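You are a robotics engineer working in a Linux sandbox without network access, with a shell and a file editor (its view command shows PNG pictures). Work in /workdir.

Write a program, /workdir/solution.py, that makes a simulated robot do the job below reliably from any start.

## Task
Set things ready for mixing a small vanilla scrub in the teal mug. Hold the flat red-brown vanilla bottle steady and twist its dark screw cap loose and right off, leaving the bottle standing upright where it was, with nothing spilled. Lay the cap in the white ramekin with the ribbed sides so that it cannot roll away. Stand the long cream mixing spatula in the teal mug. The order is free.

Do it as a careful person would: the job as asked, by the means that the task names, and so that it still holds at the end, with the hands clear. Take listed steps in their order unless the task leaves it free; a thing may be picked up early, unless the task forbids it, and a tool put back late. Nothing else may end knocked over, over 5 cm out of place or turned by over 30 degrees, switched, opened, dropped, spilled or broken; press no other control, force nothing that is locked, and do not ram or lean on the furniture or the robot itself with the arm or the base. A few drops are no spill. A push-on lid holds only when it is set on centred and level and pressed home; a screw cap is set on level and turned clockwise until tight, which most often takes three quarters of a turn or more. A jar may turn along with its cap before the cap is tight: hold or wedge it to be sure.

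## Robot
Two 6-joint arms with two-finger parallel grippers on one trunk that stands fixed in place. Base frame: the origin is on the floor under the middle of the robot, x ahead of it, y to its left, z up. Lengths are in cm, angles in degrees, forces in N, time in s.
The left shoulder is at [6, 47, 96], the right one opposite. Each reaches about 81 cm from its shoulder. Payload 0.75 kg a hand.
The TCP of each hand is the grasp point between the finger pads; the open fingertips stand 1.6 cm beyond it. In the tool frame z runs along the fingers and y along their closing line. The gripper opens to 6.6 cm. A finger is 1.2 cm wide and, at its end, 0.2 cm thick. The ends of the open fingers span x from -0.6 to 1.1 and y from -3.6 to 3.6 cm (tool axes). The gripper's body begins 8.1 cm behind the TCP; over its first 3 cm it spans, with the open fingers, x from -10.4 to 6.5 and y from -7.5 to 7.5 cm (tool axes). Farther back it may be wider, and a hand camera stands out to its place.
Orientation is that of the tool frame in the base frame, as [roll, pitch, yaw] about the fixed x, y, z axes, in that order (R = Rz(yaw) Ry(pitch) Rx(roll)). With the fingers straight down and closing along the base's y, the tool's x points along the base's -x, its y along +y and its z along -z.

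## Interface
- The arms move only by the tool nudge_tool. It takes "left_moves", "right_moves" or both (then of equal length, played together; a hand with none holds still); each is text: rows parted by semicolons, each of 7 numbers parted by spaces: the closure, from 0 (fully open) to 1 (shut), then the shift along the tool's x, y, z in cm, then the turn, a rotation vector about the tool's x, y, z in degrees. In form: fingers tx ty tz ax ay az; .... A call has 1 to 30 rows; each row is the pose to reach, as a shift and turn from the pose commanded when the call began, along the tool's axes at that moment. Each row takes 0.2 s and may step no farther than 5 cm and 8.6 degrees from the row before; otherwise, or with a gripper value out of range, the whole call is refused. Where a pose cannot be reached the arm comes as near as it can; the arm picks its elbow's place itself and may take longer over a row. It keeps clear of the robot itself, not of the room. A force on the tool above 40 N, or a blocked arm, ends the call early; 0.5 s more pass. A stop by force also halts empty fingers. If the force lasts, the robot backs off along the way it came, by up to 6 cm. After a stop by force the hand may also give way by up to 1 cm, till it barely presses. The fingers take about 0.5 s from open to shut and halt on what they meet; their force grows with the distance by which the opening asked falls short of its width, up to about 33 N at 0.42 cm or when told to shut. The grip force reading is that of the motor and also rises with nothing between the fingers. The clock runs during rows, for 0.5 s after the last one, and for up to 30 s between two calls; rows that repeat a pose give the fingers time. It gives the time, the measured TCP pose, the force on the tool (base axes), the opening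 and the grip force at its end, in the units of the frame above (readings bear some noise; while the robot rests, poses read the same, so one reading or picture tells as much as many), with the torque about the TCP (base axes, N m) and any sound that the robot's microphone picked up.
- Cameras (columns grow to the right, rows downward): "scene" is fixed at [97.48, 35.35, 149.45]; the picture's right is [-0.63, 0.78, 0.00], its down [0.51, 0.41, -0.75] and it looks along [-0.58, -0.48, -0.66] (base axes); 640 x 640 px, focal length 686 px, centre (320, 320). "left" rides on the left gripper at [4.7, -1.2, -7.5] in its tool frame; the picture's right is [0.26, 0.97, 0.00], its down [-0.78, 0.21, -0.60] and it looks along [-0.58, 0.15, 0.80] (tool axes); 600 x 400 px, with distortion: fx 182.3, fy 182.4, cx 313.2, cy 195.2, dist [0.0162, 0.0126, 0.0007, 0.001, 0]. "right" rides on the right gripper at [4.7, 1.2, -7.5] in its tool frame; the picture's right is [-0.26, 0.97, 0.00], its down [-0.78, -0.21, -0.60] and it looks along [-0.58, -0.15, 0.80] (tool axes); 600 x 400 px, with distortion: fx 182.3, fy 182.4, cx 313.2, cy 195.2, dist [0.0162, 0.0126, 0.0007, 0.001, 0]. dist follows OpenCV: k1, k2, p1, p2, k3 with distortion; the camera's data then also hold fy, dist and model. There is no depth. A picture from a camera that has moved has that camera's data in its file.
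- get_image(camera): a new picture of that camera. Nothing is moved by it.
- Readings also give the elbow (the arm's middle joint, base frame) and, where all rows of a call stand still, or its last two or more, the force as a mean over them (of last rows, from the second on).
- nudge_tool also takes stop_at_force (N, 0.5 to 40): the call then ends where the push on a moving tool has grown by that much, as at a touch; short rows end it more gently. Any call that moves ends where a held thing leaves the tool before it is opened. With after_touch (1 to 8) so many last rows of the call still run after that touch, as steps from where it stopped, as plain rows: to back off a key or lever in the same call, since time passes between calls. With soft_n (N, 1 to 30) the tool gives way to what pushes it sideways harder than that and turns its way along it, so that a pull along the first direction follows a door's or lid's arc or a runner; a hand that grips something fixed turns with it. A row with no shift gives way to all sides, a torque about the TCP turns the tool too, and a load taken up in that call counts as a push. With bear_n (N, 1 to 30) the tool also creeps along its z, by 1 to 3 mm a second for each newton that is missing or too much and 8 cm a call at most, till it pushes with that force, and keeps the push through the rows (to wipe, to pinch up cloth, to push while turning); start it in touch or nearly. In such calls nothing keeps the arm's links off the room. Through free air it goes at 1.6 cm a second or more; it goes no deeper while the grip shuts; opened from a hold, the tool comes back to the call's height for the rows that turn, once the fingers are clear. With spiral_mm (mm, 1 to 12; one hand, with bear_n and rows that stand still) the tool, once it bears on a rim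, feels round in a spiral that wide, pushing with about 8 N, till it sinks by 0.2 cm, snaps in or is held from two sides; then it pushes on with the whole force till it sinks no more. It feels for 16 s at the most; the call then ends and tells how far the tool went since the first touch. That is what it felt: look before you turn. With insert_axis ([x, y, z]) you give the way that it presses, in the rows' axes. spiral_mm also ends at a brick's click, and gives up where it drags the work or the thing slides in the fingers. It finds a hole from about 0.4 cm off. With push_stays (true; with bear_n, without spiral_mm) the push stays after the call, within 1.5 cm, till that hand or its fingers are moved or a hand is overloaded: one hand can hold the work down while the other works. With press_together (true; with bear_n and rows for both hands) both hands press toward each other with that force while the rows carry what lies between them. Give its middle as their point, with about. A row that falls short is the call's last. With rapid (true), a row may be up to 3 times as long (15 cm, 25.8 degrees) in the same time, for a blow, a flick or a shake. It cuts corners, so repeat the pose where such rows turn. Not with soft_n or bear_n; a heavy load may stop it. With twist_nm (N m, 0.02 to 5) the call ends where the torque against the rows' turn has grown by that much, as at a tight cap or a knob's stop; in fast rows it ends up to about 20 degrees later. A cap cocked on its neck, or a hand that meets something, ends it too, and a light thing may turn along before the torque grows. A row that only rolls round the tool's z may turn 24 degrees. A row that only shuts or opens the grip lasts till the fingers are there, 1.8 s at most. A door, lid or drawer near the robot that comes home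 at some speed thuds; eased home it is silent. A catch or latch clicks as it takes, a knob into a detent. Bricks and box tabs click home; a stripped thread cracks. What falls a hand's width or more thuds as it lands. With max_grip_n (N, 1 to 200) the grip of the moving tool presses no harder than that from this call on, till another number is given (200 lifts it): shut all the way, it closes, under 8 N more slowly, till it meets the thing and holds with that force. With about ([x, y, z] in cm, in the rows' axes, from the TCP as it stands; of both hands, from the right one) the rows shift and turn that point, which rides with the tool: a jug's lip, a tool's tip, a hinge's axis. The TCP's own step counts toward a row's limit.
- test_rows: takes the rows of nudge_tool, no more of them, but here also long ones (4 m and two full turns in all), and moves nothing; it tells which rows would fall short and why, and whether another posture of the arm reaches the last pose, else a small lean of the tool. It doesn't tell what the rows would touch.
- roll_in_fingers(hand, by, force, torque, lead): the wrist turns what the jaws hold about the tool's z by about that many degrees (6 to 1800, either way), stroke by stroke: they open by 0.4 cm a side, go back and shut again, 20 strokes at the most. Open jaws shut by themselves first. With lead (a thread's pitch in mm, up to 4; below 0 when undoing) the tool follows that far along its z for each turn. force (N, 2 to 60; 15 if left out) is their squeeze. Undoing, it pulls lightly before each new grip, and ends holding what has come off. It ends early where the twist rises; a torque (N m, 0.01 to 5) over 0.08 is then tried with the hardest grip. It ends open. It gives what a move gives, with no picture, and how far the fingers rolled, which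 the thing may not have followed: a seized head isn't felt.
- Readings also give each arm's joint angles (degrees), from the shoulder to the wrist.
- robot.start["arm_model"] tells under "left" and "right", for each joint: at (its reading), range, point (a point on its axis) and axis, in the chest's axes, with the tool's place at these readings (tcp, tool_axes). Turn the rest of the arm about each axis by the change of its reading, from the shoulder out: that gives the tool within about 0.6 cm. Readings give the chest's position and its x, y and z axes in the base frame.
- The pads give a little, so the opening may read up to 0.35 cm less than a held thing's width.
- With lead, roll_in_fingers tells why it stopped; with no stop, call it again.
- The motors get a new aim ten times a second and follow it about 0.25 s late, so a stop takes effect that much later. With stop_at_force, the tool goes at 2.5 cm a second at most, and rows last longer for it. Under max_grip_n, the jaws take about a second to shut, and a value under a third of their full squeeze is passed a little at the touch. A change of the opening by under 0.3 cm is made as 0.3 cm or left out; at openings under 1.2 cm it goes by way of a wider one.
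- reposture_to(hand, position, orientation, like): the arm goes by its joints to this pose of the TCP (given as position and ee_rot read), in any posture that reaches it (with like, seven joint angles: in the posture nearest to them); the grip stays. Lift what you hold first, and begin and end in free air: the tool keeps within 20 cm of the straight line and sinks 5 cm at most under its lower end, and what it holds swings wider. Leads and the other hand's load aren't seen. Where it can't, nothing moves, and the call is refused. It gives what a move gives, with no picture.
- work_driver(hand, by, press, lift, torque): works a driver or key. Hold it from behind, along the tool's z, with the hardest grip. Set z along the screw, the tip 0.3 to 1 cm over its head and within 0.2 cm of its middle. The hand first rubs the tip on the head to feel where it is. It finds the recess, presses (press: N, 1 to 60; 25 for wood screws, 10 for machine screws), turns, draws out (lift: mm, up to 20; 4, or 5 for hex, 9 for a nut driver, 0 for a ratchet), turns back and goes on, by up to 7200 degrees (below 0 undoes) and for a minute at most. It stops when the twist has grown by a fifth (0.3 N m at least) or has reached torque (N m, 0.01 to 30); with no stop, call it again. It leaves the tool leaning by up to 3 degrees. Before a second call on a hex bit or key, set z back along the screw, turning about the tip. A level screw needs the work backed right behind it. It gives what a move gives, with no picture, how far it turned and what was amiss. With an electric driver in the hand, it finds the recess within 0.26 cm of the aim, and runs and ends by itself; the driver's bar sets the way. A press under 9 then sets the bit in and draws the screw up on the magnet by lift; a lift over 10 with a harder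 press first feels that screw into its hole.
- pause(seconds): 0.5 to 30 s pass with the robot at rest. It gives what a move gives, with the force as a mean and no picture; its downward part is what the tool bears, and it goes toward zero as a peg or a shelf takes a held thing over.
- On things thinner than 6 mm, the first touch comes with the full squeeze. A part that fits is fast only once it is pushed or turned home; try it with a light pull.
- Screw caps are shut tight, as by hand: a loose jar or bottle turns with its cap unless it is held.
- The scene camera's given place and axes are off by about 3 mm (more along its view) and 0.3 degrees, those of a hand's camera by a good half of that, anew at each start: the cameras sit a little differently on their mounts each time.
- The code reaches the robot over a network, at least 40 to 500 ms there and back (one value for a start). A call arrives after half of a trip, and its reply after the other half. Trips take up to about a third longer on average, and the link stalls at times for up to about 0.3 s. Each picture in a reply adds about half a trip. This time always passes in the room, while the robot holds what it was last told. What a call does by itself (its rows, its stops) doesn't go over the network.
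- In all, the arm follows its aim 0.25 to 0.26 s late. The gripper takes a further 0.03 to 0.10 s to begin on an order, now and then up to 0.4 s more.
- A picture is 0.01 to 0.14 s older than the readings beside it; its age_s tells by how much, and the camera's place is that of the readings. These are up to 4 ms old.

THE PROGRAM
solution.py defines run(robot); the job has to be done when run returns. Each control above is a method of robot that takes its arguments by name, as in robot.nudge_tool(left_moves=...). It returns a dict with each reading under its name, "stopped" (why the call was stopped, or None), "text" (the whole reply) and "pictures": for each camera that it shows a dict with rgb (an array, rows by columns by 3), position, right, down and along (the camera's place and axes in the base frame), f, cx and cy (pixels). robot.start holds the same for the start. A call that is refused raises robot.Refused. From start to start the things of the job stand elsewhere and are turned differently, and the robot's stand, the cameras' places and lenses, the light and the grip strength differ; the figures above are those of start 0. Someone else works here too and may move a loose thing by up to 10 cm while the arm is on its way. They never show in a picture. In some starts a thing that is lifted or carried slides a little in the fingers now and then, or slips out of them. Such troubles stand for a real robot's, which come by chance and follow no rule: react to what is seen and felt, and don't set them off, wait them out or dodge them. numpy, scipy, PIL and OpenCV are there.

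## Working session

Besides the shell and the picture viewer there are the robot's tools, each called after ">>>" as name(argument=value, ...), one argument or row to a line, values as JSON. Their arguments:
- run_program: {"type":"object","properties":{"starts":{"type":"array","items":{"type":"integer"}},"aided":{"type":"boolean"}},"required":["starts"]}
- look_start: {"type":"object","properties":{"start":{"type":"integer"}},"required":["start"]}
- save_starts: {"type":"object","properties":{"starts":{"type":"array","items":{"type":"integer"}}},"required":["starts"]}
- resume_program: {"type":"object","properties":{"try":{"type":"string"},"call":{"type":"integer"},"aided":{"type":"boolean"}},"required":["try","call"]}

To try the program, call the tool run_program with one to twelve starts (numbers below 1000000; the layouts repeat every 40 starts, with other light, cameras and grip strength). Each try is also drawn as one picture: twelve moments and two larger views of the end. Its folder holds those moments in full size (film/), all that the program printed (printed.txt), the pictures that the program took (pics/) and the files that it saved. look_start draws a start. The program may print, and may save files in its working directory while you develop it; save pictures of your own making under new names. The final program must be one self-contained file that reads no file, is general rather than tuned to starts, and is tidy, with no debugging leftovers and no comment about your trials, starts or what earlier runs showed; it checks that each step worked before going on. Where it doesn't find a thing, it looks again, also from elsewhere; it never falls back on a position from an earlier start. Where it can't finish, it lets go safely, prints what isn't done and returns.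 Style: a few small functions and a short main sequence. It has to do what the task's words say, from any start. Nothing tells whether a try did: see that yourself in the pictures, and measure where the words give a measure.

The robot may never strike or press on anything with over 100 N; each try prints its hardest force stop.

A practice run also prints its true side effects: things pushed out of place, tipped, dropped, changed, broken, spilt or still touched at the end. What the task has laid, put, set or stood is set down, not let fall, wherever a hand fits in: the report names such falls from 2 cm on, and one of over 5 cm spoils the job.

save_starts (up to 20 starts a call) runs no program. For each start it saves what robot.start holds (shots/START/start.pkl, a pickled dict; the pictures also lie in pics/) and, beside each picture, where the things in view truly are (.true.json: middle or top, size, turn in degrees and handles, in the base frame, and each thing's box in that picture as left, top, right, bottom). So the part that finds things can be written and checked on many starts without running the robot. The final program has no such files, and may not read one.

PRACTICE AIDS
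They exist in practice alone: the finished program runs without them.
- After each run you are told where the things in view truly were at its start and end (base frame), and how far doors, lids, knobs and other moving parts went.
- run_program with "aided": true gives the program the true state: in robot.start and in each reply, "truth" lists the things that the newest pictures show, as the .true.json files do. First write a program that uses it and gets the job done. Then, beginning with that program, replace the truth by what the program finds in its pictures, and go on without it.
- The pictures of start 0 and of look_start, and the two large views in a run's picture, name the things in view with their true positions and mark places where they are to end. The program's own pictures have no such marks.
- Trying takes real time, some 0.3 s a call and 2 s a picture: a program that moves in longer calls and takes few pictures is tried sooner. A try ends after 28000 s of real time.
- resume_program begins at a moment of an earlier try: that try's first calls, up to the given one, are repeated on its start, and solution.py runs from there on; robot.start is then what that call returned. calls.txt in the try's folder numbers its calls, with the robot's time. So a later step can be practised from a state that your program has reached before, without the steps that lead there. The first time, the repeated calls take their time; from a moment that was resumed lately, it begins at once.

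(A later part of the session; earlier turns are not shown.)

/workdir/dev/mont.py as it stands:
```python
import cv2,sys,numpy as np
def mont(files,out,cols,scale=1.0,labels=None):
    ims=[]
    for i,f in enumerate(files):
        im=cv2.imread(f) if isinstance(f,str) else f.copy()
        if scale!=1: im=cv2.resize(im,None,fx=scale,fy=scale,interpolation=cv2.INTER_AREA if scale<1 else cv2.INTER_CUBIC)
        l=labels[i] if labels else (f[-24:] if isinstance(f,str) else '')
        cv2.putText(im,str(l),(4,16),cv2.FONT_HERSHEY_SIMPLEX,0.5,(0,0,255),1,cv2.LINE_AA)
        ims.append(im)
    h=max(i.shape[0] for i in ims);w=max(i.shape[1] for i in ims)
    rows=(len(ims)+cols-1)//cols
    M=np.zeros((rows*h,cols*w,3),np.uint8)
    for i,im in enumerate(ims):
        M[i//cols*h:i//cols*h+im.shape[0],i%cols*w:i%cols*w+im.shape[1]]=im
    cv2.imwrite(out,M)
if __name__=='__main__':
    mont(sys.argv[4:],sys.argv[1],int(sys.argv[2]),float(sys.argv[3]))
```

```bash
cd /workdir; cat src/f_plan*
```

```text
# ---------------------------------------------------------------- choosing grasps and places

APPROACH, STROKE, LEAST_TURN = 7.0, 50.0, 270.0
ON_TABLE = {TABLE_TOP: 9}
AWKWARD = 45


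@dataclass(frozen=True, eq=False)
class Grasp:
    """The tool's pose in a thing's frame, the thing's width there, how far the hand opens, and a cost.

    The hand may then go on to a second pose: to turn the cap, or to draw round a thing that it
    meets askew. Such a thing ends in a square grasp as the fingers shut.
    """
    pose: Pose
    width: float
    opening: float
    cost: float
    then: Pose = None
    square: "Grasp" = None


def grasp_at(point, heading, tilt, roll, *rest):
    return Grasp(Pose(np.array(point, float), aim(heading, tilt, roll)), *rest)


def body_grasp(heading, tilt, roll, height, short):
    """The bottle by its flat faces or, less firmly, by its narrow sides."""
    faces = heading % 180 == 0
    point = rz(heading) @ [-short * (1.3 if faces else .5), 0, height]
    return grasp_at(point, heading, tilt, roll, *((2.5, 5.5, 0) if faces else (4.6, WIDEST, 12)))


def neck_grasp(heading, tilt, roll, *rest):
    return grasp_at((0, 0, 10.3 - tilt / 120), heading, tilt, roll, 2.2, 4.5, *rest)


def flat_grasp(x, heading, tilt, roll, *rest):
    """A low thing, with the fingertips on the table."""
    tips = np.array([(edge, 0, 1.6) for edge in (-.6, .7)]) @ aim(0, tilt, roll).T
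    return grasp_at([x, 0, 0] + rz(heading) @ [-tips[:, 0].mean(), 0, -tips[:, 2].min()], heading, tilt, roll, *rest)


def twist_grasp(heading, tilt, roll):
    grasp = neck_grasp(heading, tilt, roll, tilt / 8)
    return replace(grasp, then=grasp.pose.moved(0, STROKE * UP))


def spatula_grasp(x, heading, tilt, roll):
    return flat_grasp(x, heading, tilt, roll, 1.2, 3.6, tilt / 15 + 2 * abs(x + 4))


def skew_grasp(x, heading, tilt, roll, skew, draw):
    """The spatula met askew. It is drawn round its blade by some angle or, with none, turns in the fingers."""
    square, pivot = spatula_grasp(x, heading, tilt, roll), np.array([8 if draw else x, 0, 0])
    turn = rz(np.sign(skew) * draw or skew)
    return Grasp(flat_grasp(x, heading + skew, tilt, roll, 0, 0, 0).pose, 1.2, 3.6 + abs(skew) / 40,
                 square.cost + abs(skew) + draw / 3, Pose(pivot - turn @ pivot, turn) @ square.pose, square)


def bearings(step, *tilts):
    """Headings, tilts and rolls of a hand that points down or slants, with its closing line level."""
    return [(heading, tilt, roll) for heading in range(0, 360, step) for tilt in tilts for roll in (0, 180)
            if tilt or not roll]


HOLDS = [body_grasp(*way, height, 1) for tilt, height in ((52, 3.6), (60, 4), (68, 4.6), (75, 5.5), (80, 6.1))
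         for way in bearings(90, tilt)]
TWISTS = [twist_grasp(*way) for way in bearings(20, 0, 20, 35, 48)]
CARRIES = [body_grasp(*way, 5.5, 0) for way in bearings(90, 0, 25, 50)]
NECK_CARRIES = [neck_grasp(*way, 25) for way in bearings(30, 0, 25, 45, 65)]
GRASPS = {
    "cap": [flat_grasp(0, *way, 2.1, 4.5, way[1] / 5) for way in bearings(30, 0, 20, 40)],
    "spatula": [spatula_grasp(x, *way) for x in (2, -1, -2.5, -4, -5.5, -7) for way in bearings(180, 0, 20, 30, 40, 55)]}
SKEWS = [skew_grasp(x, *way, skew, draw) for x in (-1, -4, -5.5) for way in bearings(180, 20, 30, 40, 55)
         for skew in (-50, -35, -18, 18, 35, 50) for draw in (0, 25, 36)]


def strain(path):
    """The cost of coming near a stretched elbow, a straight wrist or the end of the shoulder's range."""
    elbow, wrist, lean = path[:, 2].min(), abs(path[:, 4]).min(), path[:, 1].max()
    return np.clip([50 - elbow, 40 - elbow, 28 - wrist, lean - 62], 0, None) ** 2 @ [.05, .3, .1, .4]


def crowding(gap):
    return 60 * np.exp(-1.3 * gap) if gap > .2 else np.inf


def stretch(bench, arm, poses, starts=None, **situation):
    """The cost of a run of the tool through poses, and its postures; inf if it cannot be done."""
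    paths = [arm.trace(poses, q) for q in (arm.postures(poses[0]) if starts is None else starts)]
    paths = [np.array(path) for path in paths if path and in_range(path, 3) and min(abs(q[4]) for q in path) > 12]
    if not paths:
        return np.inf, None
    path = min(paths, key=lambda path: strain(path) + .02 * abs(path[:, [3, 5]]).max(0).sum())
    return strain(path) + crowding(bench.rooms(arm, path, **situation).min()), path


def reach(bench, arm, thing, grasp, pose=None):
    """The cost of coming up to a thing, or of leaving it, and the postures on the way."""
    pose = pose or thing.pose
    at = pose @ grasp.pose
    if np.linalg.norm(at.back(HAND).p - shoulder(arm.side)) > UPPER_ARM + FOREARM:
        return np.inf, None
    poses = [at.back(share * APPROACH) for share in (1, .5, 0)]
    if grasp.then:
        poses += at.toward(pose @ grasp.then, (.5, 1)) + [(pose @ grasp.then).moved(4 * UP)]
    cost, path = stretch(bench, arm, poses, opening=grasp.opening, leeway=ON_TABLE, gone=thing)
    if grasp.square and cost < np.inf:
        swept = pose.toward(pose @ grasp.then @ grasp.square.pose.inverse(), np.linspace(.2, 1, 5))
        points = np.array([bulk_balls(thing.shape, step)[:, :3] for step in swept])
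        cost += crowding(gaps(bench.round_about(thing), points).min() + .3)
    return cost + grasp.cost + 12 * bench.setbacks[grasp], path


def ranked(options):
    return sorted((option for option in options if option[0] < np.inf), key=lambda option: option[0])


def cheapest(options, appraise, usual=0):
    """The least total cost and its plan, of options (cost, ...) that appraise turns into (extra cost, plan).

    Options that could only win with less than the usual extra cost are passed over.
    """
    best = np.inf, None
    for cost, *option in ranked(options):
        if cost + usual >= best[0]:
            break
        extra, plan = appraise(*option)
        if cost + extra < best[0]:
            best = cost + extra, plan
    return best


def picks(bench, thing, grasps, pose=None, arms=None):
    """All ways to take a thing as (cost, arm, grasp, postures), the best first."""
    ways = [(arm, grasp, *reach(bench, arm, thing, grasp, pose))
            for arm in arms or bench.free_arms() for grasp in grasps]
    return ranked((cost, arm, grasp, path) for arm, grasp, cost, path in ways)


def sites(bench, thing, turns, spacing):
    """Free places on the table for a thing as (cost of the way there, pose)."""
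    cells = GRID[::spacing, ::spacing][bench.depth[::spacing, ::spacing] > 3]
    others, found = bench.round_about(thing), []
    for turn in turns:
        axes = rz(bearing(thing.pose.R[:, 0]) + turn)
        points = cells[:, None] + bulk_balls(thing.shape, Pose(np.zeros(3), axes))[:, :3]
        depth = ndimage.map_coordinates(bench.depth, np.moveaxis(points - GRID[0, 0], -1, 0)[:2], order=1)
        free = (depth.min(1) > 3) & (gaps(others, points, True).min(1) > 3)
        found += [(np.linalg.norm((cell - thing.pose.p)[:2]) + abs(turn) / 12, Pose(cell, axes)) for cell in cells[free]]
    return found


def low_carry(bench, arm, thing, grasp, q, goal):
    """The cost of carrying a thing straight to a goal and leaving it, and the least height that does for it."""
    leaving = reach(bench, arm, thing, grasp, goal)[0] - grasp.cost
    offset = thing.pose.offset_to(goal)
    shares = np.linspace(0, 1, int(max(np.linalg.norm(offset[:3]) / 3, np.linalg.norm(offset[3:]) / 15)) + 2)
    for lift in (1.5, 6.5, 12) if leaving < np.inf else ():
        poses = [pose.moved(lift * UP) @ grasp.pose for pose in thing.pose.toward(goal, shares)]
        cost = stretch(bench, arm, poses + [goal @ grasp.pose], [q], opening=grasp.width, gone=thing,
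                       leeway=ON_TABLE, load=(thing.shape, grasp.pose.inverse()))[0]
        if cost < np.inf:
            return (cost + leaving) / 2 + 5 * (lift - 1.5), lift
    return np.inf, None


def bottle_picks(bench, bottle):
    """The best ways to take the bottle for carrying; a loosened cap is no hold."""
    loosened = bench.unscrewed and bottle.shape == "capped"
    return picks(bench, bottle, CARRIES + ([] if loosened else NECK_CARRIES))


def carrier(bench, thing, options, goal):
    """Of some ways to take a thing, the best for carrying it to a goal."""
    return cheapest(options, lambda arm, grasp, path: (
        low_carry(bench, arm, thing, grasp, path[-1], goal)[0], (arm, grasp)))


def twister(twists, holder, holder_balls, margin=0):
    """Of some ways to turn the cap, the best for the other hand beside the holding one."""
    def appraise(arm, grasp, path):
        swept = arm.balls(np.r_[path, (path[1:] + path[:-1]) / 2], grasp.opening)
        return crowding(apart(swept, holder_balls) - margin), (arm, grasp, path)
    return cheapest([twist for twist in twists if twist[1] is not holder], appraise)


def plan_uncapping(bench, bottle):
    """Who takes the bottle how, where to, and if that hand can go on to hold it for the twist."""
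    holds, carries = picks(bench, bottle, HOLDS), bottle_picks(bench, bottle)[:8]

    @functools.cache
    def twists_at(x, y):
        return picks(bench, bottle, TWISTS, on_table(x, y))

    def appraise(site):
        def team(holder, grasp, path):
            cost = twister(twists_at(*site.p[:2]), holder, holder.balls(path[-1], grasp.width), .3)[0]
            if site is bottle.pose or cost == np.inf:
                return cost, (holder, grasp, site, True)
            same = [(cost / 2, *way) for cost, *way in holds if way[0] is holder and way[1] is grasp]
            extra, way = carrier(bench, bottle, same, site)
            if extra > 40:
                extra, way = min((extra, way), carrier(bench, bottle, [(40 + c / 2, *w) for c, *w in carries], site),
                                 key=lambda option: option[0])
            return cost + extra, way and (*way, site, way[1] is grasp)
        return cheapest(picks(bench, bottle, HOLDS, site), team)

    elsewhere = [(35 + 3 * cost, site) for cost, site in sites(bench, bottle, range(-60, 91, 30), 3)]
    cost, plan = cheapest([(0, bottle.pose), *elsewhere], appraise, 30)
    note('plan_uncapping %.1f' % cost, plan and (plan[0].side, plan[1].width, np.degrees(np.arccos(-plan[1].pose.R[2, 2])).round(), bottle.pose.offset_to(plan[2])[[0, 1, 5]].round(), plan[3]))
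    if not plan:
        raise Trouble("no way to hold the bottle and turn its cap")
    return plan


def plan_making_way(bench, thing):
    """Who takes the bottle how and where to, so that a hand gets at a thing."""
    bottle, trial = bench.things["bottle"], copy.copy(bench)
    carries = bottle_picks(bench, bottle)[:8]

    def ease(**changes):
        trial.things = {**bench.things, **changes}
        return min([cost for cost, *_ in stowing_picks(trial, thing)], default=np.inf)

    def appraise(site):
        cost, way = carrier(bench, bottle, carries, site)
        return (cost + ease(bottle=Thing(bottle.shape, site)), (*way, site)) if way else (np.inf, None)

    least = ease(bottle=None)
    places = sites(bench, bottle, [0], 3) if least < np.inf else []
    plan = cheapest([(3 * cost, site) for cost, site in places], appraise, least)[1]
    note('plan_making_way', least, plan and bottle.pose.offset_to(plan[2]))
    if not plan:
        raise Trouble(f"no way to bring the {thing.shape} to its place")
    return plan


def in_mug(mug, grasp):
    """Tool poses, with their costs, in which the spatula's blade is on the mug's floor."""
    for heading, lean in itertools.product(range(0, 360, 20), (-24, -10, 10, 24)):
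        axes = rz(heading) @ ry(90 - lean)
        tip = mug.pose.p + rz(heading) @ [lean / 17, 0, 1.1]
        yield 6 - abs(lean) / 4, Pose(tip - axes @ [8.7, 0, .2], axes) @ grasp


def in_ramekin(ramekin, grasp):
    """Tool poses, with their costs, in which the cap is just over the ramekin's floor."""
    cap = grasp.inverse()
    for way, (beyond, height) in itertools.product(bearings(30, 0, 20, 35, 48), ((0, 2.3), (1.2, 2.3), (1.2, 3.1))):
        axes, middle = aim(*way), ramekin.pose.p + rz(way[0]) @ [beyond, 0, height]
        slant = np.degrees(np.arccos(min(abs((axes @ cap.R)[2, 2]), 1)))
        yield slant / 5 + 2 * beyond + 10 * (height - 2.3), Pose(middle - axes @ cap.place([0, 0, .75]), axes)


def stowing(bench, arm, thing, grasp):
    """The cost of lowering a held thing into its vessel and leaving it; the tool's goal and the posture over it."""
    vessel, goals = bench.things[VESSELS[thing.shape]], in_mug if thing.shape == "spatula" else in_ramekin
    rise = SHAPES[vessel.shape].bulk[3] + 1

    def appraise(at):
        poses = [at.moved(share * rise * UP) for share in (1, .5, 0)]
        poses += [at.back(APPROACH / 2), at.back(APPROACH)] if thing.shape == "spatula" else []
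        cost, path = stretch(bench, arm, poses, opening=2.8, leeway={**ON_TABLE, vessel: .6}, gone=thing)
        return cost, cost < np.inf and (at, path[0])
    return cheapest(goals(vessel, grasp), appraise)


def relay(bench, thing, options):
    """Of some ways to hold a thing, one for laying it where a hand can take it on to its vessel, and that place.

    The thing may be rolled a little to one side as it is let go.
    """
    onward = []
    for arm in bench.arms.values():
        costs = {grasp: stowing(bench, arm, thing, grasp.pose)[0] for grasp in GRASPS[thing.shape] if grasp.cost < 9}
        after_regrasp = min(costs.values()) + 2 * AWKWARD
        onward += [(min(costs.get(grasp, np.inf), after_regrasp), arm, grasp) for grasp in GRASPS[thing.shape]]

    def appraise(site):
        second = cheapest(onward, lambda arm, grasp: (reach(bench, arm, thing, grasp, site)[0], None))[0]
        ways = [(cost + abs(roll) / 2, arm, grasp, site @ Pose(abs(roll) / 80 * UP, spin([roll, 0., 0.])))
                for cost, arm, grasp, _ in options for roll in (0, -22, 22) if second < np.inf]
        first, plan = cheapest(ways, lambda arm, grasp, pose: (
            reach(bench, arm, thing, grasp.square or grasp, pose)[0], (arm, grasp, pose)))
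        return first + second, plan
    return cheapest([(2 * cost, site) for cost, site in sites(bench, thing, range(-180, 180, 30), 4)], appraise)


def stowing_picks(bench, thing):
    """The ways to take the cap or the spatula; askew only where no square way is easy."""
    found = picks(bench, thing, GRASPS[thing.shape])
    if thing.shape == "spatula" and not (found and found[0][0] < 25):
        return ranked(found + picks(bench, thing, SKEWS))
    return found


def plan_stowing(bench, thing):
    """Who takes a thing how; and, if no hand can take it straight to its vessel, where to lay it first."""
    here = stowing_picks(bench, thing)
    cost, plan = cheapest(here, lambda arm, grasp, _: (
        stowing(bench, arm, thing, (grasp.square or grasp).pose)[0], (arm, grasp, None)))
    if here and cost > here[0][0] + AWKWARD:
        extra, other = relay(bench, thing, here[:10])
        cost, plan = (extra, other) if extra < cost else (cost, plan)
    note('plan_stowing %.1f' % cost, thing.shape, plan and (plan[0].side, plan[1].pose.p[0].round(), np.degrees(np.arccos(-plan[1].pose.R[2, 2])).round(), plan[1].square and (bearing(plan[1].pose.R[:, 1]).round() % 180 - 90, np.linalg.norm(plan[1].then.p - plan[1].pose.p).round()), plan[2] and thing.pose.offset_to(plan[2])[[0, 1, 5]].round()))
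    return plan
```

```bash
cd /workdir; cat src/g_steps*; cat dev/wrap.py; ls dev
```

```text
# ---------------------------------------------------------------- handling things

def come_up(bench, arm, grasp, path):
    bench.last_grasp = grasp
    arm.grip(grasp.opening)
    bench.travel(arm, path[0])


def touch_down(arm, pose):
    """Lower the fingertips to a pose and on, till the table holds them back; gives the shift that was needed."""
    for depth in (.6, 1, 1.4):
        arm.glide(pose.moved(-depth * UP), .4)
        note('touch', depth, arm.tool().p[2] - pose.p[2], _P.log[-1][2][arm.side + '_contact_force'])
        if arm.tool().p[2] - pose.p[2] + depth > .3:
            break
    return -depth * UP


def take(bench, arm, thing, grasp):
    """Shut the fingers on a thing, having looked on the way that it is still there."""
    come_up(bench, arm, grasp, reach(bench, arm, thing, grasp)[1])
    bench.check()
    flat = grasp.pose.p[2] < 2.5
    for back, within in ((APPROACH / 2, .4), (.5 * flat, .15)):
        bench.look(arm, thing)
        arm.settle((thing.pose @ grasp.pose).back(back), within=within)
    bench.look(arm, thing)
    if flat:
        shift = touch_down(arm, thing.pose @ grasp.pose)
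        if grasp.then:
            arm.glide((thing.pose @ grasp.then).moved(shift), .4)
    else:
        arm.settle(thing.pose @ grasp.pose)
    note('at', (thing.pose @ grasp.pose).offset_to(arm.tool()))
    arm.grip(0)
    note('took', thing.shape, arm.opening, (thing.pose @ grasp.pose).offset_to(arm.tool()), tr())
    if abs(arm.opening - grasp.width) > .75:
        raise Trouble(f"the {arm.side} hand missed the {thing.shape}")
    arm.load, arm.grasp = thing, replace(grasp.square or grasp, width=arm.opening)


def still_held(arm):
    if arm.opening < .6:
        raise Trouble(f"the {arm.load.shape} slipped out of the {arm.side} hand")


def lift(arm, height, pace=1.5):
    """Raise a hand by up to some height, as far as its arm reaches without being stretched."""
    for rise in np.arange(height, .9, -1):
        path = arm.line_to(arm.tool().moved(rise * UP), pace)
        if path and (rise <= 3 or path[-1][2] > min(arm.q[2], 40)):
            return arm.follow(path)


def set_down(arm, goal):
    """Lower what a hand holds onto the table; the fingers stay shut."""
    arm.settle((goal @ arm.grasp.pose).moved(1.2 * UP), 1, within=.25)
    arm.glide((goal @ arm.grasp.pose).moved(-.3 * UP), .3)
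    note('set', goal.offset_to(arm.load.pose), arm.opening, tr())
    still_held(arm)
    arm.load.pose = on_table(*arm.load.pose.p[:2], bearing(arm.load.pose.R[:, 0]))
    arm.load = None


def let_go(bench, arm, opening):
    """Open a hand and draw it away by the clearest of some straight ways."""
    arm.load = None
    arm.grip(opening)
    ways = []
    for back, rise in ((APPROACH, .3), (4, 4), (0, APPROACH), (4, .3), (0, 3)):
        if path := arm.line_to(arm.tool().back(back).moved(rise * UP), 1):
            crowded = 7 * np.exp(-bench.rooms(arm, path, leeway=ON_TABLE)).mean()
            ways.append((crowded + rise / 10 + abs(APPROACH - np.hypot(back, rise)), back, rise))
    if not ways:
        raise Trouble(f"the {arm.side} hand cannot draw back")
    _, back, rise = min(ways)
    note('let_go', np.array(ways).round(1).tolist())
    arm.glide(arm.tool().back(back).moved(rise * UP))


def swung(bench, arm):
    """Check on a held thing, and tell if it now hangs otherwise in the fingers than was thought."""
    still_held(arm)
    if arm.load.shape != "spatula":
        return False
    pose = hanging([bench.picture(camera) for camera in ("scene", *SIDE)], arm.load, arm.tool())
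    if pose:
        arm.load.pose, arm.grasp = pose, replace(arm.grasp, pose=pose.inverse() @ arm.tool())
    return bool(pose)


def lay_aside(bench, arm, site):
    """Carry a flat thing over the others and lay it on the table."""
    path = reach(bench, arm, arm.load, arm.grasp, site)[1]
    bench.travel(arm, arm.postures((site @ arm.grasp.pose).moved(3 * UP), path[-1])[0])
    if not swung(bench, arm):
        set_down(arm, site)
        let_go(bench, arm, arm.grasp.opening)
        bench.rest()


def watch(bench, arm, vessel):
    """Make sure that a vessel is still in its place, by each camera that is free to look."""
    bench.check()
    bench.look(arm, vessel)
    if arm.partner.closure < 1:
        bench.look(arm.partner, vessel)


def stow(bench, arm, at, over):
    """Carry a held thing over its vessel and, if it still hangs as planned, lower it in and leave it."""
    name = arm.load.shape
    vessel = bench.things[VESSELS[name]]
    within = at.moved(-vessel.pose.p)
    bench.tried.add(name)
    bench.travel(arm, over)
    if swung(bench, arm):
        return
    for height, pace in ((SHAPES[vessel.shape].bulk[3], 1.5), (2, 1)):
        watch(bench, arm, vessel)
        arm.settle(within.moved(vessel.pose.p + height * UP), pace, within=.25)
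    watch(bench, arm, vessel)
    arm.glide(within.moved(vessel.pose.p), .4)
    note('stow', within.moved(vessel.pose.p).offset_to(arm.tool()), tr())
    still_held(arm)
    let_go(bench, arm, arm.grasp.width + (1.6 if name == "spatula" else .6))
    arm.grip(WIDEST)
    del bench.things[name]
    if not bench.find_stowed([bench.look(arm), bench.picture("scene")], name):
        raise Trouble(f"the {name} is not seen in the {vessel.shape}")
    bench.travel(arm, REST)


def put_in(bench, name):
    """Bring a thing into its vessel, by way of the table and the other hand if need be."""
    for _ in range(7):
        if name in bench.stowed:
            return
        thing, site = bench.things[name], None
        arm = bench.carrying(thing)
        if not arm:
            plan = plan_stowing(bench, thing)
            if not plan:
                move_bottle(bench, *plan_making_way(bench, thing))
                continue
            arm, grasp, site = plan
            take(bench, arm, thing, grasp)
            lift(arm, 12)
        if swung(bench, arm):
            site = None
        cost, plan = (np.inf, None) if site else stowing(bench, arm, thing, arm.grasp.pose)
        if not site and cost > AWKWARD:
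            extra, other = relay(bench, thing, [(0, arm, arm.grasp, None)])
            site = other[-1] if extra < cost else None
        note('put_in %.1f' % cost, site and site.p)
        if site:
            lay_aside(bench, arm, site)
        elif plan:
            stow(bench, arm, *plan)
        else:
            break
    raise Trouble(f"no way to bring the {name} to the {VESSELS[name]}")


# ---------------------------------------------------------------- the bottle

def carry_low(bench, arm, goal):
    """Move the upright bottle to another place, close over the table."""
    height = low_carry(bench, arm, arm.load, arm.grasp, arm.q, goal)[1]
    if not height:
        raise Trouble("no clear way to carry the bottle")
    arm.settle(arm.tool().moved(height * UP), .5, within=.4)
    still_held(arm)
    arm.glide((goal @ arm.grasp.pose).moved(height * UP), .8)
    still_held(arm)
    set_down(arm, goal)


def move_bottle(bench, arm, grasp, site, keep_hold=False):
    """Take the bottle and stand it on a site, which may be its own."""
    bottle = bench.things["bottle"]
    stays = site is bottle.pose
    take(bench, arm, bottle, grasp)
    bench.home = bench.home or bottle.pose
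    if not stays:
        carry_low(bench, arm, site)
    arm.load = None
    if not keep_hold:
        let_go(bench, arm, grasp.opening)
        bench.rest()


def hold_bottle(bench, bottle):
    """Take hold of the bottle where it stands or, if the hands cannot both work there, close by."""
    for _ in range(3):
        holder, grasp, site, ready = plan_uncapping(bench, bottle)
        move_bottle(bench, holder, grasp, site, ready)
        if ready:
            return holder
    raise Trouble("no way to hold the bottle and turn its cap")


def press_down(holder, bottle):
    """Keep the held bottle on the table, so that it cannot tilt in the fingers."""
    holder.glide((bottle.pose @ holder.grasp.pose).moved(-.6 * UP), .3)


def gives_way(arm):
    """Pull lightly at the cap, and tell if it parts from the bottle in the other hand."""
    start, before = arm.tool(), arm.tool().p[2] - arm.partner.tool().p[2]
    with contextlib.suppress(Stopped):
        arm.glide(start.moved(1.4 * UP), .35)
    parted = arm.tool().p[2] - arm.partner.tool().p[2] - before
    note('pull %.2f' % parted, arm.tool().p - start.p, arm.opening, tr())
    if parted < .55:
        arm.glide(start, .4)
    return parted >= .55


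def twist_off(bench, arm, bottle, grasp):
    """Turn the cap stroke by stroke till it comes away in the fingers."""
    holder = arm.partner
    for _ in range(24):
        drift = (holder.tool().p - bottle.pose.place(holder.grasp.pose.p)) * [1, 1, 0]
        start = Pose(bottle.pose.p + drift + (grasp.pose.p[2] + min(bench.unscrewed / 1200, .3)) * UP, grasp.pose.R)
        arm.settle(start, 2.5, within=.2)
        arm.grip(0)
        note('stroke', bench.unscrewed, arm.opening, start.offset_to(arm.tool())[:3], tr())
        if bench.unscrewed > LEAST_TURN and 1.4 < arm.opening < BARE_NECK:
            bench.cap_is_off()
        if not BARE_NECK <= arm.opening < 2.55:
            raise Trouble(f"the {arm.side} hand missed the cap")
        arm.glide(arm.tool().moved(0, STROKE * UP), 2.5)
        bench.unscrewed += STROKE
        note('turned', start.offset_to(arm.tool())[:3], (bottle.pose @ holder.grasp.pose).offset_to(holder.tool())[:3], tr())
        if bench.unscrewed > LEAST_TURN and gives_way(arm):
            return
        arm.grip(3.8)
        if bench.unscrewed > LEAST_TURN:
            press_down(holder, bottle)
    raise Trouble("the cap does not come off")


def uncap(bench):
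    bottle = bench.things["bottle"]
    if bottle.shape != "capped":
        return
    holder = hold_bottle(bench, bottle)
    press_down(holder, bottle)
    twists = picks(bench, bottle, TWISTS, on_table(*bottle.pose.p[:2]), [holder.partner])
    plan = twister(twists, holder, holder.balls())[1]
    if not plan:
        raise Trouble("no way to turn the cap")
    arm, grasp, path = plan
    come_up(bench, arm, grasp, path)
    for back in (APPROACH / 2, 1.5):
        bench.look(arm)
        arm.settle((on_table(*bottle.pose.p[:2]) @ grasp.pose).back(back), within=.3)
    bench.look(arm)
    twist_off(bench, arm, bottle, grasp)
    cap = Thing("cap", Pose(arm.tool().p - (grasp.pose.p[2] - CAP_SEAT) * UP, np.eye(3)))
    held = replace(grasp, pose=cap.pose.inverse() @ arm.tool(), then=None)
    lift(arm, 2.5, .5)
    if arm.opening < BARE_NECK:
        raise Trouble(f"the cap slipped out of the {arm.side} hand")
    arm.load, arm.grasp, bench.things["cap"] = cap, held, cap
    bench.cap_is_off()
    if not stowing(bench, arm, cap, held.pose)[0] < AWKWARD:
        bench.travel(arm, REST)
        put_back(bench)


def put_back(bench):
    """Leave the bottle standing where it was found."""
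    bottle = bench.things["bottle"]
    away = bench.home and np.linalg.norm(bottle.pose.offset_to(bench.home) / [1, 1, 1, 10, 10, 10]) > 1.5
    for arm in bench.free_arms():
        if arm.closure == 1:
            if away and low_carry(bench, arm, bottle, arm.grasp, arm.q, bench.home)[1]:
                arm.load, away = bottle, False
                carry_low(bench, arm, bench.home)
            let_go(bench, arm, arm.grasp.opening)
    bench.rest()
    if away:
        plan = carrier(bench, bottle, bottle_picks(bench, bottle) + picks(bench, bottle, HOLDS), bench.home)[1]
        if not plan:
            raise Trouble("no way to put the bottle back")
        move_bottle(bench, *plan, bench.home)


# ---------------------------------------------------------------- the job

def back_off(bench):
    """After a trouble: free the hands of all but a safely held cap or spatula, and raise them."""
    bench.setbacks[bench.last_grasp] += 1
    for arm in sorted(bench.arms.values(), key=lambda arm: -arm.tool().p[2]):
        with contextlib.suppress(Trouble, bench.robot.Refused):
            if arm.load:
                arm.grip(0)
            if arm.load and arm.opening < .6:
                bench.things = {name: thing for name, thing in bench.things.items() if thing is not arm.load}
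                arm.load = None
            if arm.load and arm.load.shape in VESSELS:
                lift(arm, np.clip(TABLE + 27 - arm.tool().p[2], 0, 12))
            elif arm.tool().p[2] < TABLE + 20:
                if arm.load:
                    set_down(arm, on_table(*arm.load.pose.p[:2], bearing(arm.load.pose.R[:, 0])))
                let_go(bench, arm, max(arm.opening + 1.5, 3.6))
            if not arm.load:
                arm.grip(WIDEST)


def give_up(bench):
    """Lay down what the hands still hold, and say what is not done."""
    for arm in bench.arms.values():
        with contextlib.suppress(Trouble, bench.robot.Refused):
            places = sites(bench, arm.load, range(-180, 180, 45), 4) if arm.load else []
            site = cheapest(places, lambda site: (reach(bench, arm, arm.load, arm.grasp, site)[0], site))[1]
            if site:
                lay_aside(bench, arm, site)
    undone = [f"the {name} is not in the {vessel}" for name, vessel in VESSELS.items() if name not in bench.stowed]
    print("Not done:", "; ".join(undone) or "the bottle may not be back in its place")


def run(robot):
    bench = Bench(robot)
    for attempt in range(ATTEMPTS):
        try:
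            bench.survey(spread=1 + attempt % 3 / 2)
            put_in(bench, "spatula")
            uncap(bench)
            put_in(bench, "cap")
            put_back(bench)
            bench.check()
            return print("Done.")
        except (Trouble, robot.Refused) as trouble:
            print(f"Trouble: {trouble}")
            note('TROUBLE', trouble)
            back_off(bench)
    give_up(bench)


ATTEMPTS = 5


import sys, pickle as _pickle, traceback as _tb, time as _time
_run = run
class _Dog(BaseException): pass
class _Proxy:
    def __init__(s, robot):
        s._r = robot; s.start = robot.start; s.Refused = robot.Refused; s.log = [('start', {}, robot.start)]
    def __getattr__(s, name):
        f = getattr(s._r, name)
        def g(**k):
            _flush()
            try: o = f(**k)
            except s.Refused as e:
                s.log.append((name, k, {'refused': str(e)})); note('REFUSED', name, e); raise
            s.log.append((name, k, o))
            if o.get('stopped'): note('STOPPED', name, o['stopped'])
            return o
        return g
_P = None
def note(*a):
    with open('notes.txt', 'a') as f: print('[%d]' % (len(_P.log) - 1), *a, file=f)
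def run(robot):
    global _P
    np.set_printoptions(precision=2, suppress=True, linewidth=200)
    _P = _Proxy(robot); t = _time.process_time()
    import signal
    def _dog(*a): raise _Dog()
    signal.signal(signal.SIGPROF, _dog); signal.setitimer(signal.ITIMER_PROF, 420, 5)
    signal.signal(signal.SIGALRM, _dog); signal.setitimer(signal.ITIMER_REAL, 1800, 5)
    try: _run(_P)
    except (Exception, _Dog): note(_tb.format_exc()); print(_tb.format_exc()[-500:])
    finally:
        signal.setitimer(signal.ITIMER_PROF, 0); signal.setitimer(signal.ITIMER_REAL, 0)
        _flush()
        note('cpu %.0f' % (_time.process_time() - t))
        _pickle.dump(_P.log, open('log.pkl', 'wb')); _pickle.dump(_snaps, open('snaps.pkl', 'wb'))
def _overlay(v, things, tag):
    im = v.rgb[..., ::-1].astype(np.uint8).copy()
    cs, _ = cv2.findContours(v.hidden, cv2.RETR_LIST, cv2.CHAIN_APPROX_SIMPLE); cv2.drawContours(im, cs, -1, (255, 100, 0), 1)
    for t in things:
        try:
            for u in v.project(t.pose.place(outline(v, t, 90)[0])): cv2.circle(im, tuple(int(x) for x in np.rint(u)), 0, (0, 0, 255), -1)
        except Exception: pass
    cv2.imwrite('ov_%03d_%s.jpg' % (tag, v.name), im, [cv2.IMWRITE_JPEG_QUALITY, 95])
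_picture = Bench.picture
_pending = []
def _flush():
    for b, v, tag in _pending: _overlay(v, list(b.things.values()) + b.clutter, tag)
    _pending.clear()
def _pic(s, camera):
    v = _picture(s, camera); _snap(s); _pending.append((s, v, len(_P.log) - 1)); return v
Bench.picture = _pic
def tr():
    for n, k, o in _P.log[::-1]:
        if 'truth' in o:
            T = {t['name']: t for t in o['truth']}
            return ' '.join('%s %s %s' % (n[8:11], T[n].get('centre'), T[n].get('yaw')) for n in ('vanilla extract bottle', 'vanilla cap', 'mixing spatula') if n in T)
    return ''
_snaps = {}
def _snap(b):
    T = lambda t: t and (t.shape, t.pose.p.copy(), t.pose.R.copy())
    f = sys._getframe(2); tg = f.f_locals.get('target')
    _snaps[len(_P.log) - 1] = dict(
        who=f.f_code.co_name, target=next((n for n, t in b.things.items() if t is tg), None), things={n: T(t) for n, t in b.things.items()},
        stowed=list(b.stowed), clutter=[T(t) for t in b.clutter], handle=T(b.handle), depth=b.depth, shapes=dict(b.shapes), tried=set(b.tried),
        arms={s: dict(error=a.error, doubt=a.doubt, q=a.q, opening=a.opening, closure=a.closure, command=a.command, load=next((n for n, t in b.things.items() if t is a.load), None),
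                      grasp=a.grasp and (a.grasp.pose.p, a.grasp.pose.R, a.grasp.width, a.grasp.opening)) for s, a in b.arms.items()})
D.pkl
base.py
cal.py
cal2.py
e1.py
e2.py
e3.py
e4.py
e5.py
e7.py
ed.py
feas.py
feas2.py
fitshape.py
fr.py
g.py
h1.py
h2.py
h3.py
h4.py
kin.py
kn.py
lg.py
lib.py
m0.png
m10.png
m12.png
m24.png
m36.png
mk.sh
mont.py
p1.py
p2.py
p3.py
p4.py
p5.py
pa.txt
pb.txt
plat.py
plat2.py
probe_flip.py
r1.py
replay.py
resnap.py
sh.py
sm.py
snap.py
src_old
t.py
t1.py
t2.py
t3.py
t4.py
t5.py
t6.py
t7.py
t8.py
t8.txt
t9.py
top.py
truth.py
v1.py
wrap.py
z.png
z1.png
z2.png
z2.py
```

>>> run_program(
  starts=[42,43,68,79,69,72],
  aided=true,
)

```text
start 42: the program ran to its end; ended at 410 s after 257 calls; force stops 0; side effects: none; picture: runs/022_start42/film.png
truly, at the start (base frame, cm): vanilla extract bottle middle [50.8, 7.8, 81.1], turned -131.0 degrees; vanilla cap middle [50.8, 7.8, 85.8], turned -131.0 degrees; table ramekin top [30.1, 12.9, 76.8], turned -4.0 degrees; mixing spatula middle [50.6, 19.2, 76.2], turned 148.0 degrees; mug middle [51.4, -6.1, 80.7], turned 17.0 degrees; ramekin middle [30.1, 12.9, 78.3], turned -4.0 degrees; lid middle [48.8, 31.1, 83.4], turned -25.0 degrees; eucalyptus oil bottle middle [48.8, 31.1, 80.0], turned -25.0 degrees; gift jar lid middle [60.5, 25.1, 81.1], turned -45.0 degrees; gift jar lid middle [57.6, 38.5, 81.1], turned -5.0 degrees
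truly, at the end (base frame, cm): vanilla extract bottle middle [50.9, 7.6, 81.1], turned -132.0 degrees; vanilla cap middle [30.1, 12.9, 77.5], turned -17.0 degrees; table ramekin top [30.1, 12.9, 76.8], turned -4.0 degrees; mixing spatula middle [51.5, -7.5, 83.9], turned 154.0 degrees; mug middle [51.4, -6.1, 80.7], turned 17.0 degrees; lid middle [48.8, 31.1, 83.4], turned -25.0 degrees; eucalyptus oil bottle middle [48.8, 31.1, 80.0], turned -25.0 degrees; ramekin middle [30.1, 12.9, 78.3], turned -4.0 degrees; gift jar lid middle [57.6, 38.5, 81.1], turned -5.0 degrees; gift jar lid middle [60.5, 25.1, 81.1], turned -45.0 degrees; small gift jar middle [57.6, 38.5, 78.8], turned -5.0 degrees; small gift jar middle [60.5, 25.1, 78.8], turned -45.0 degrees
Trouble: the spatula is no longer where it was
Done.

start 43: the program ran to its end; ended at 409 s after 256 calls; force stops 0; side effects: none; picture: runs/022_start43/film.png
truly, at the start (base frame, cm): vanilla extract bottle middle [44.1, 9.8, 81.1], turned -178.0 degrees; vanilla cap middle [44.1, 9.8, 85.8], turned -178.0 degrees; table ramekin top [31.5, 15.6, 76.8], turned 128.0 degrees; mixing spatula middle [58.3, 17.2, 76.2], turned 131.0 degrees; mug middle [61.8, -6.6, 80.7], turned -2.0 degrees; lid middle [48.8, 31.1, 83.4], turned -25.0 degrees; eucalyptus oil bottle middle [48.8, 31.1, 80.0], turned -25.0 degrees; ramekin middle [31.5, 15.6, 78.3], turned 128.0 degrees; gift jar lid middle [57.6, 38.5, 81.1], turned -5.0 degrees; gift jar lid middle [60.5, 25.1, 81.1], turned -45.0 degrees; small gift jar middle [57.6, 38.5, 78.8], turned -5.0 degrees; small gift jar middle [60.5, 25.1, 78.8], turned -45.0 degrees; lid middle [71.8, 20.2, 83.4], turned -60.0 degrees; dial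 middle [67.2, 49.5, 80.8], turned to 0.0 degrees (shut 0.0, open 355.0); tea tree oil bottle middle [71.8, 20.2, 80.0], turned -60.0 degrees; white sugar tub lid middle [76.4, 37.5, 83.2], turned -51.0 degrees
truly, at the end (base frame, cm): vanilla extract bottle middle [44.1, 9.8, 81.1], turned -178.0 degrees; vanilla cap middle [44.1, 9.8, 85.8], turned -178.0 degrees; table ramekin top [31.5, 15.6, 76.8], turned 128.0 degrees; mixing spatula middle [52.0, 17.5, 76.2], turned 169.0 degrees; mug middle [61.8, -6.6, 80.7], turned -2.0 degrees; lid middle [48.8, 31.1, 83.4], turned -25.0 degrees; eucalyptus oil bottle middle [48.8, 31.1, 80.0], turned -25.0 degrees; ramekin middle [31.5, 15.6, 78.3], turned 128.0 degrees; gift jar lid middle [57.6, 38.5, 81.1], turned -5.0 degrees; gift jar lid middle [60.5, 25.1, 81.1], turned -45.0 degrees; small gift jar middle [57.6, 38.5, 78.8], turned -5.0 degrees; small gift jar middle [60.5, 25.1, 78.8], turned -45.0 degrees
truly, parts that move: dial turns from 0 (shut) to 355 (open) degrees: 0 at the start, 0 to 0 on the way, 0 at the end
Trouble: the ramekin is no longer where it was
Trouble: the mug is no longer where it was
Trouble: the mug is no longer where it was
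Trouble: the mug is no longer where it was
Trouble: the mug is no longer where it was
Not done: the spatula is not in the mug; the cap is not in the ramekin

start 68: the program ran to its end; ended at 406 s after 275 calls; force stops 1, the hardest at 40 N; side effects: none; picture: runs/022_start68/film.png
truly, at the start (base frame, cm): vanilla extract bottle middle [51.8, -2.3, 81.1], turned -153.0 degrees; vanilla cap middle [51.8, -2.3, 85.8], turned -153.0 degrees; table ramekin top [38.4, 1.8, 76.8], turned 76.0 degrees; mixing spatula middle [59.2, 9.8, 76.2], turned 45.0 degrees; mug middle [48.3, -14.0, 80.7], turned 154.0 degrees; ramekin middle [38.4, 1.8, 78.3], turned 76.0 degrees; lid middle [55.9, 17.0, 83.4], turned -25.0 degrees; eucalyptus oil bottle middle [55.9, 17.0, 80.0], turned -25.0 degrees
truly, at the end (base frame, cm): vanilla extract bottle middle [51.5, -2.9, 81.1], turned -153.0 degrees; vanilla cap middle [37.9, 1.4, 77.5], turned 174.0 degrees; table ramekin top [38.0, 1.4, 76.8], turned 78.0 degrees; mixing spatula middle [48.0, -14.0, 83.9], turned -19.0 degrees; mug middle [48.3, -14.0, 80.7], turned 154.0 degrees; lid middle [55.9, 17.0, 83.4], turned -25.0 degrees; eucalyptus oil bottle middle [55.9, 17.0, 80.0], turned -25.0 degrees; gift jar lid middle [64.7, 24.4, 81.1], turned -5.0 degrees; ramekin middle [38.0, 1.4, 78.3], turned 78.0 degrees; small gift jar middle [64.7, 24.4, 78.8], turned -5.0 degrees
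truly, parts that move: dial turns from 0 (shut) to 355 (open) degrees: 0 at the start, 0 to 0 on the way, 0 at the end
Trouble: the cap is not seen in the ramekin
Trouble: cannot find the cap
Trouble: cannot find the cap
Trouble: cannot find the cap
Trouble: cannot find the cap
Not done: the cap is not in the ramekin

start 79: the program ran to its end; ended at 418 s after 211 calls; force stops 0; side effects: tea tree oil tipped; tea tree oil was pushed out of place; picture: runs/022_start79/film.png
truly, at the start (base frame, cm): vanilla extract bottle middle [51.5, 11.3, 81.1], turned -76.0 degrees; vanilla cap middle [51.5, 11.3, 85.8], turned -76.0 degrees; table ramekin top [32.8, 13.6, 76.8], turned 50.0 degrees; mixing spatula middle [63.3, 18.6, 76.2], turned 43.0 degrees; mug middle [53.6, -9.0, 80.7], turned 78.0 degrees; lid middle [48.8, 31.1, 83.4], turned -25.0 degrees; ramekin middle [32.8, 13.6, 78.3], turned 50.0 degrees; eucalyptus oil bottle middle [48.8, 31.1, 80.0], turned -25.0 degrees; gift jar lid middle [60.4, 25.1, 81.1], turned -45.0 degrees; gift jar lid middle [57.6, 38.6, 81.1], turned -5.0 degrees; small gift jar middle [60.4, 25.1, 78.8], turned -45.0 degrees; small gift jar middle [57.6, 38.6, 78.8], turned -5.0 degrees; lid middle [71.8, 20.2, 83.4], turned -60.0 degrees; tea tree oil bottle middle [71.8, 20.2, 80.0], turned -60.0 degrees
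truly, at the end (base frame, cm): vanilla extract bottle middle [51.5, 11.7, 81.1], turned -76.0 degrees; vanilla cap middle [33.8, 13.5, 77.5], turned 34.0 degrees; table ramekin top [32.8, 13.6, 76.8], turned 50.0 degrees; mixing spatula middle [51.2, -10.3, 83.8], turned -12.0 degrees; mug middle [53.5, -9.0, 80.7], turned 78.0 degrees; lid middle [48.8, 31.1, 83.4], turned -25.0 degrees; eucalyptus oil bottle middle [48.8, 31.1, 80.0], turned -25.0 degrees; ramekin middle [32.8, 13.6, 78.3], turned 50.0 degrees; gift jar lid middle [57.6, 38.6, 81.1], turned -5.0 degrees; gift jar lid middle [60.4, 25.1, 81.1], turned -45.0 degrees; small gift jar middle [57.6, 38.6, 78.8], turned -5.0 degrees; small gift jar middle [60.4, 25.1, 78.8], turned -45.0 degrees
Done.

start 69: the program ran to its end; ended at 249 s after 136 calls; force stops 2, the hardest at 40 N; side effects: spatula is still touched; picture: runs/022_start69/film.png
truly, at the start (base frame, cm): vanilla extract bottle middle [48.4, -6.4, 81.1], turned 131.0 degrees; vanilla cap middle [48.4, -6.4, 85.8], turned 131.0 degrees; table ramekin top [40.2, -0.6, 76.8], turned 93.0 degrees; mixing spatula middle [60.1, 3.8, 76.2], turned -71.0 degrees; mug middle [75.1, -21.0, 80.7], turned -74.0 degrees; ramekin middle [40.2, -0.6, 78.3], turned 93.0 degrees; lid middle [55.9, 17.0, 83.4], turned -25.0 degrees; eucalyptus oil bottle middle [55.9, 17.0, 80.0], turned -25.0 degrees
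truly, at the end (base frame, cm): vanilla extract bottle middle [48.4, -6.4, 81.1], turned 131.0 degrees; vanilla cap middle [48.4, -6.4, 85.8], turned 131.0 degrees; mixing spatula middle [57.6, 2.1, 86.7], turned -47.0 degrees; mug middle [75.1, -21.0, 80.7], turned -74.0 degrees; lid middle [55.9, 17.0, 83.4], turned -25.0 degrees; gift jar lid middle [67.5, 11.0, 81.1], turned -45.0 degrees; eucalyptus oil bottle middle [55.9, 17.0, 80.0], turned -25.0 degrees; small gift jar middle [67.5, 11.0, 78.8], turned -45.0 degrees; ramekin middle [40.2, -0.6, 78.3], turned 93.0 degrees; lid middle [78.8, 6.0, 83.4], turned -60.0 degrees; gift jar lid middle [64.7, 24.4, 81.1], turned -5.0 degrees; tea tree oil bottle middle [78.8, 6.0, 80.0], turned -60.0 degrees; small gift jar middle [64.7, 24.4, 78.8], turned -5.0 degrees; lid middle [86.3, 3.5, 83.4], turned -35.0 degrees; lavender oil bottle middle [86.3, 3.5, 80.0], turned -35.0 degrees; white sugar tub lid middle [83.4, 23.3, 83.2], turned -51.0 degrees
truly, parts that move: dial turns from 0 (shut) to 355 (open) degrees: 0 at the start, 0 to 0 on the way, 0 at the end
Trouble: the left arm was stopped: stopped in row 3 (left hand): the force on the tool passed its limit at 40 N (the readings are from after the stop); the commanded pose is now the measured one
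Trouble: the left arm was stopped: stopped in row 3 (left hand): the force on the tool passed its limit at 40 N (the readings are from after the stop); the commanded pose is now the measured one
 _run(_P)
         ~~~~^^^^
  File "solution.py", line 1584, in run
    put_in(bench, "spatula")
    ~~~~~~^^^^^^^^^^^^^^^^^^
  File "solution.py", line 1411, in put_in
    lay_aside(bench, arm, site)
    ~~~~~~~~~^^^^^^^^^^^^^^^^^^
  File "solution.py", line 1349, in lay_aside
    bench.travel(arm, arm.postures((site @ arm.grasp.pose).moved(3 * UP), path[-1])[0])
                                                                          ~~~~^^^^
TypeError: 'NoneType' object is not subscriptable

start 72: the program ran to its end; ended at 223 s after 152 calls; force stops 0; side effects: spatula is still touched; picture: runs/022_start72/film.png
truly, at the start (base frame, cm): vanilla extract bottle middle [48.9, -2.9, 81.1], turned 23.0 degrees; vanilla cap middle [48.9, -2.9, 85.8], turned 23.0 degrees; table ramekin top [41.2, 7.4, 76.8], turned 121.0 degrees; mixing spatula middle [59.2, 9.7, 76.2], turned 45.0 degrees; mug middle [66.8, -22.9, 80.7], turned 170.0 degrees; ramekin middle [41.2, 7.4, 78.3], turned 121.0 degrees; lid middle [55.9, 17.0, 83.4], turned -25.0 degrees; eucalyptus oil bottle middle [55.9, 17.0, 80.0], turned -25.0 degrees; gift jar lid middle [64.7, 24.4, 81.1], turned -5.0 degrees; gift jar lid middle [67.5, 11.0, 81.1], turned -45.0 degrees; small gift jar middle [64.7, 24.4, 78.8], turned -5.0 degrees; small gift jar middle [67.5, 11.0, 78.8], turned -45.0 degrees
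truly, at the end (base frame, cm): vanilla extract bottle middle [48.9, -2.9, 81.1], turned 23.0 degrees; vanilla cap middle [48.9, -2.9, 85.8], turned 23.0 degrees; table ramekin top [41.2, 7.4, 76.8], turned 121.0 degrees; mixing spatula middle [36.4, 28.3, 102.8], turned -33.0 degrees; mug middle [66.8, -22.9, 80.7], turned 170.0 degrees; lid middle [55.9, 17.0, 83.4], turned -25.0 degrees; ramekin middle [41.2, 7.4, 78.3], turned 121.0 degrees; eucalyptus oil bottle middle [55.9, 17.0, 80.0], turned -25.0 degrees; gift jar lid middle [64.7, 24.4, 81.1], turned -5.0 degrees; small gift jar middle [64.7, 24.4, 78.8], turned -5.0 degrees
truly, parts that move: dial turns from 0 (shut) to 355 (open) degrees: 0 at the start, 0 to 0 on the way, 0 at the end
Trouble: the left arm was stopped: stopped in row 6 (left hand): the held thing left the tool; the commanded pose is now the measured one
Trouble: no way to bring the spatula to the mug
Trouble: no way to bring the spatula to the mug
Trouble: no way to bring the spatula to the mug
Trouble: no way to bring the spatula to the mug
Not done: the spatula is not in the mug; the cap is not in the ramekin
```

```bash
cd /workdir/dev; cat kn.py; cat sm.py; cat lg.py; python kn.py 022_start43 | head -80
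```

```text
import sys,glob,re
# nt.py RUNPREFIX [a-b]: key notes, or all notes in a range of calls
for rn in sorted(glob.glob('/workdir/runs/'+sys.argv[1]+'*')):
    print('==',rn.split('/')[-1]);L=open(rn+'/notes.txt').read().splitlines()
    for n,l in enumerate(L):
        m=re.match(r'\[(\d+)\] (\S+)',l)
        if len(sys.argv)>2:
            a,b=map(int,sys.argv[2].split('-'));ok=m and a<=int(m[1])<=b
        else:
            nxt=L[n+1] if n+1<len(L) else ''
            ok=not m or m[2] in('plan_stowing','plan_uncapping','took','TROUBLE','STOPPED','REFUSED','stow','set','cpu','Traceback') or ('TROUBLE' in nxt) or (m[2]=='hanging' and not re.search(r'hanging \[[ -]*[06]\. +0\.\]',l)) or (m[2]=='put_in' and 'None' not in l)
        if ok:
            l=re.sub(r'np\.float64|array|[()]','',l);l=re.sub(r' +',' ',l).replace('[ ','[').replace('; the commanded pose is now the measured one','')
            if m and m[2]=='look' and len(sys.argv)<4: l=re.sub(r'\[[^\[]*?\] (\[[^\[]*\])$',r'\1',l)
            print(l[:150])
import sys,glob,cv2
from mont import mont
# sm.py cols scale RUN:idx,idx ...
ims=[];lab=[]
for a in sys.argv[3:]:
    r,ks=a.split(':');r=r.replace('_','_start');rn=glob.glob('/workdir/runs/'+r)[0]
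    for k in ks.split(','):
        im=cv2.imread(glob.glob(rn+'/ov_%03d_*'%int(k))[0])
        ims.append(cv2.resize(im,(400,400),interpolation=cv2.INTER_AREA) if im.shape[0]==640 and len(sys.argv[2])<4 else im);lab.append(r[9:]+' '+k)
mont(ims,'/workdir/dev/z.png',int(sys.argv[1]),float(sys.argv[2]),lab)
import sys,glob,pickle,numpy as np
rn=sorted(glob.glob('/workdir/runs/'+sys.argv[1]+'*'))[0];L=pickle.load(open(rn+'/log.pkl','rb'))
a,b=map(int,sys.argv[2].split('-'))
for k in range(a,min(b+1,len(L))):
    n,kw,o=L[k]
    if n=='get_image' or 'refused' in o: print(k,n,kw.get('camera'),o.get('refused',''));continue
    print(k,n[:6],*[x[0] for x in kw if x.endswith('moves')],'t%.0f'%o['time'],*['| %s %s q%s w%.2f'%(h[0],np.round(o[h+'_position'],1).tolist(),np.round(o[h+'_joint angles'])[[0,1,3,4,5,6]].astype(int).tolist(),o[h+'_grip_width']) for h in (sys.argv[3:] or ['left','right'])],o['stopped'] or '')
== 022_start43
[29] plan_stowing 46.9 spatula 'left', -5.0, 20.0, None, [-7., 0., 30.]
[41] took spatula 1.26 [0.61 0.38 -0.46 -0.1 -1.04 0.14] ext [44.1, 9.8, 81.1] -178.0 cap [44.1, 9.8, 85.8] -178.0 pat [58.9, 17.7, 76.3] 131.0
[45] put_in inf [52. 17. 76.]
[54] set [-0.06 -0.06 -0.31 0.06 0.19 -0.19] 1.26 ext [44.1, 9.8, 81.1] -178.0 cap [44.1, 9.8, 85.8] -178.0 pat [51.3, 17.6, 76.4] 161.0
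[58] plan_stowing 10.7 spatula 'left', -4.0, 0.0, None, None
[70] took spatula 1.13 [0.42 0.61 -0.52 0.43 -0.73 0.52] ext [44.1, 9.8, 81.1] -178.0 cap [44.1, 9.8, 85.8] -178.0 pat [51.6, 18.1, 76.3] 164.0
[84] check ramekin 0.47 0.45 [-0.63 0.24 0. ]
[84] TROUBLE the ramekin is no longer where it was
[110] hanging [12. 0.] 0.27 [288. 4566. 31.] [625. 5299. 14.]
[121] missing? left mug 33 0.08
[121] TROUBLE the mug is no longer where it was
[142] hanging [0. -1.5] 0.07 [718. 4633. 0.] [814. 5021. 0.]
[147] hanging [6. -3.] 0.41 [156. 5138. 58.] [417. 7227. 186.]
[165] missing? left mug 49 0.01
[165] TROUBLE the mug is no longer where it was
[193] hanging [0. -1.5] 0.01 [471. 7636. 180.] [570. 7604. 187.]
[203] missing? left mug 46 0.08
[203] TROUBLE the mug is no longer where it was
[231] hanging [0. -1.5] 0.02 [524. 7199. 179.] [656. 7061. 196.]
[242] missing? left mug 48 0.04
[242] TROUBLE the mug is no longer where it was
[252] set [-0.1 0.09 -0.31 0.21 0.17 0.04] 0.94 ext [44.1, 9.8, 81.1] -178.0 cap [44.1, 9.8, 85.8] -178.0 pat [52.0, 17.5, 76.5] 169.0
[256] cpu 56
```

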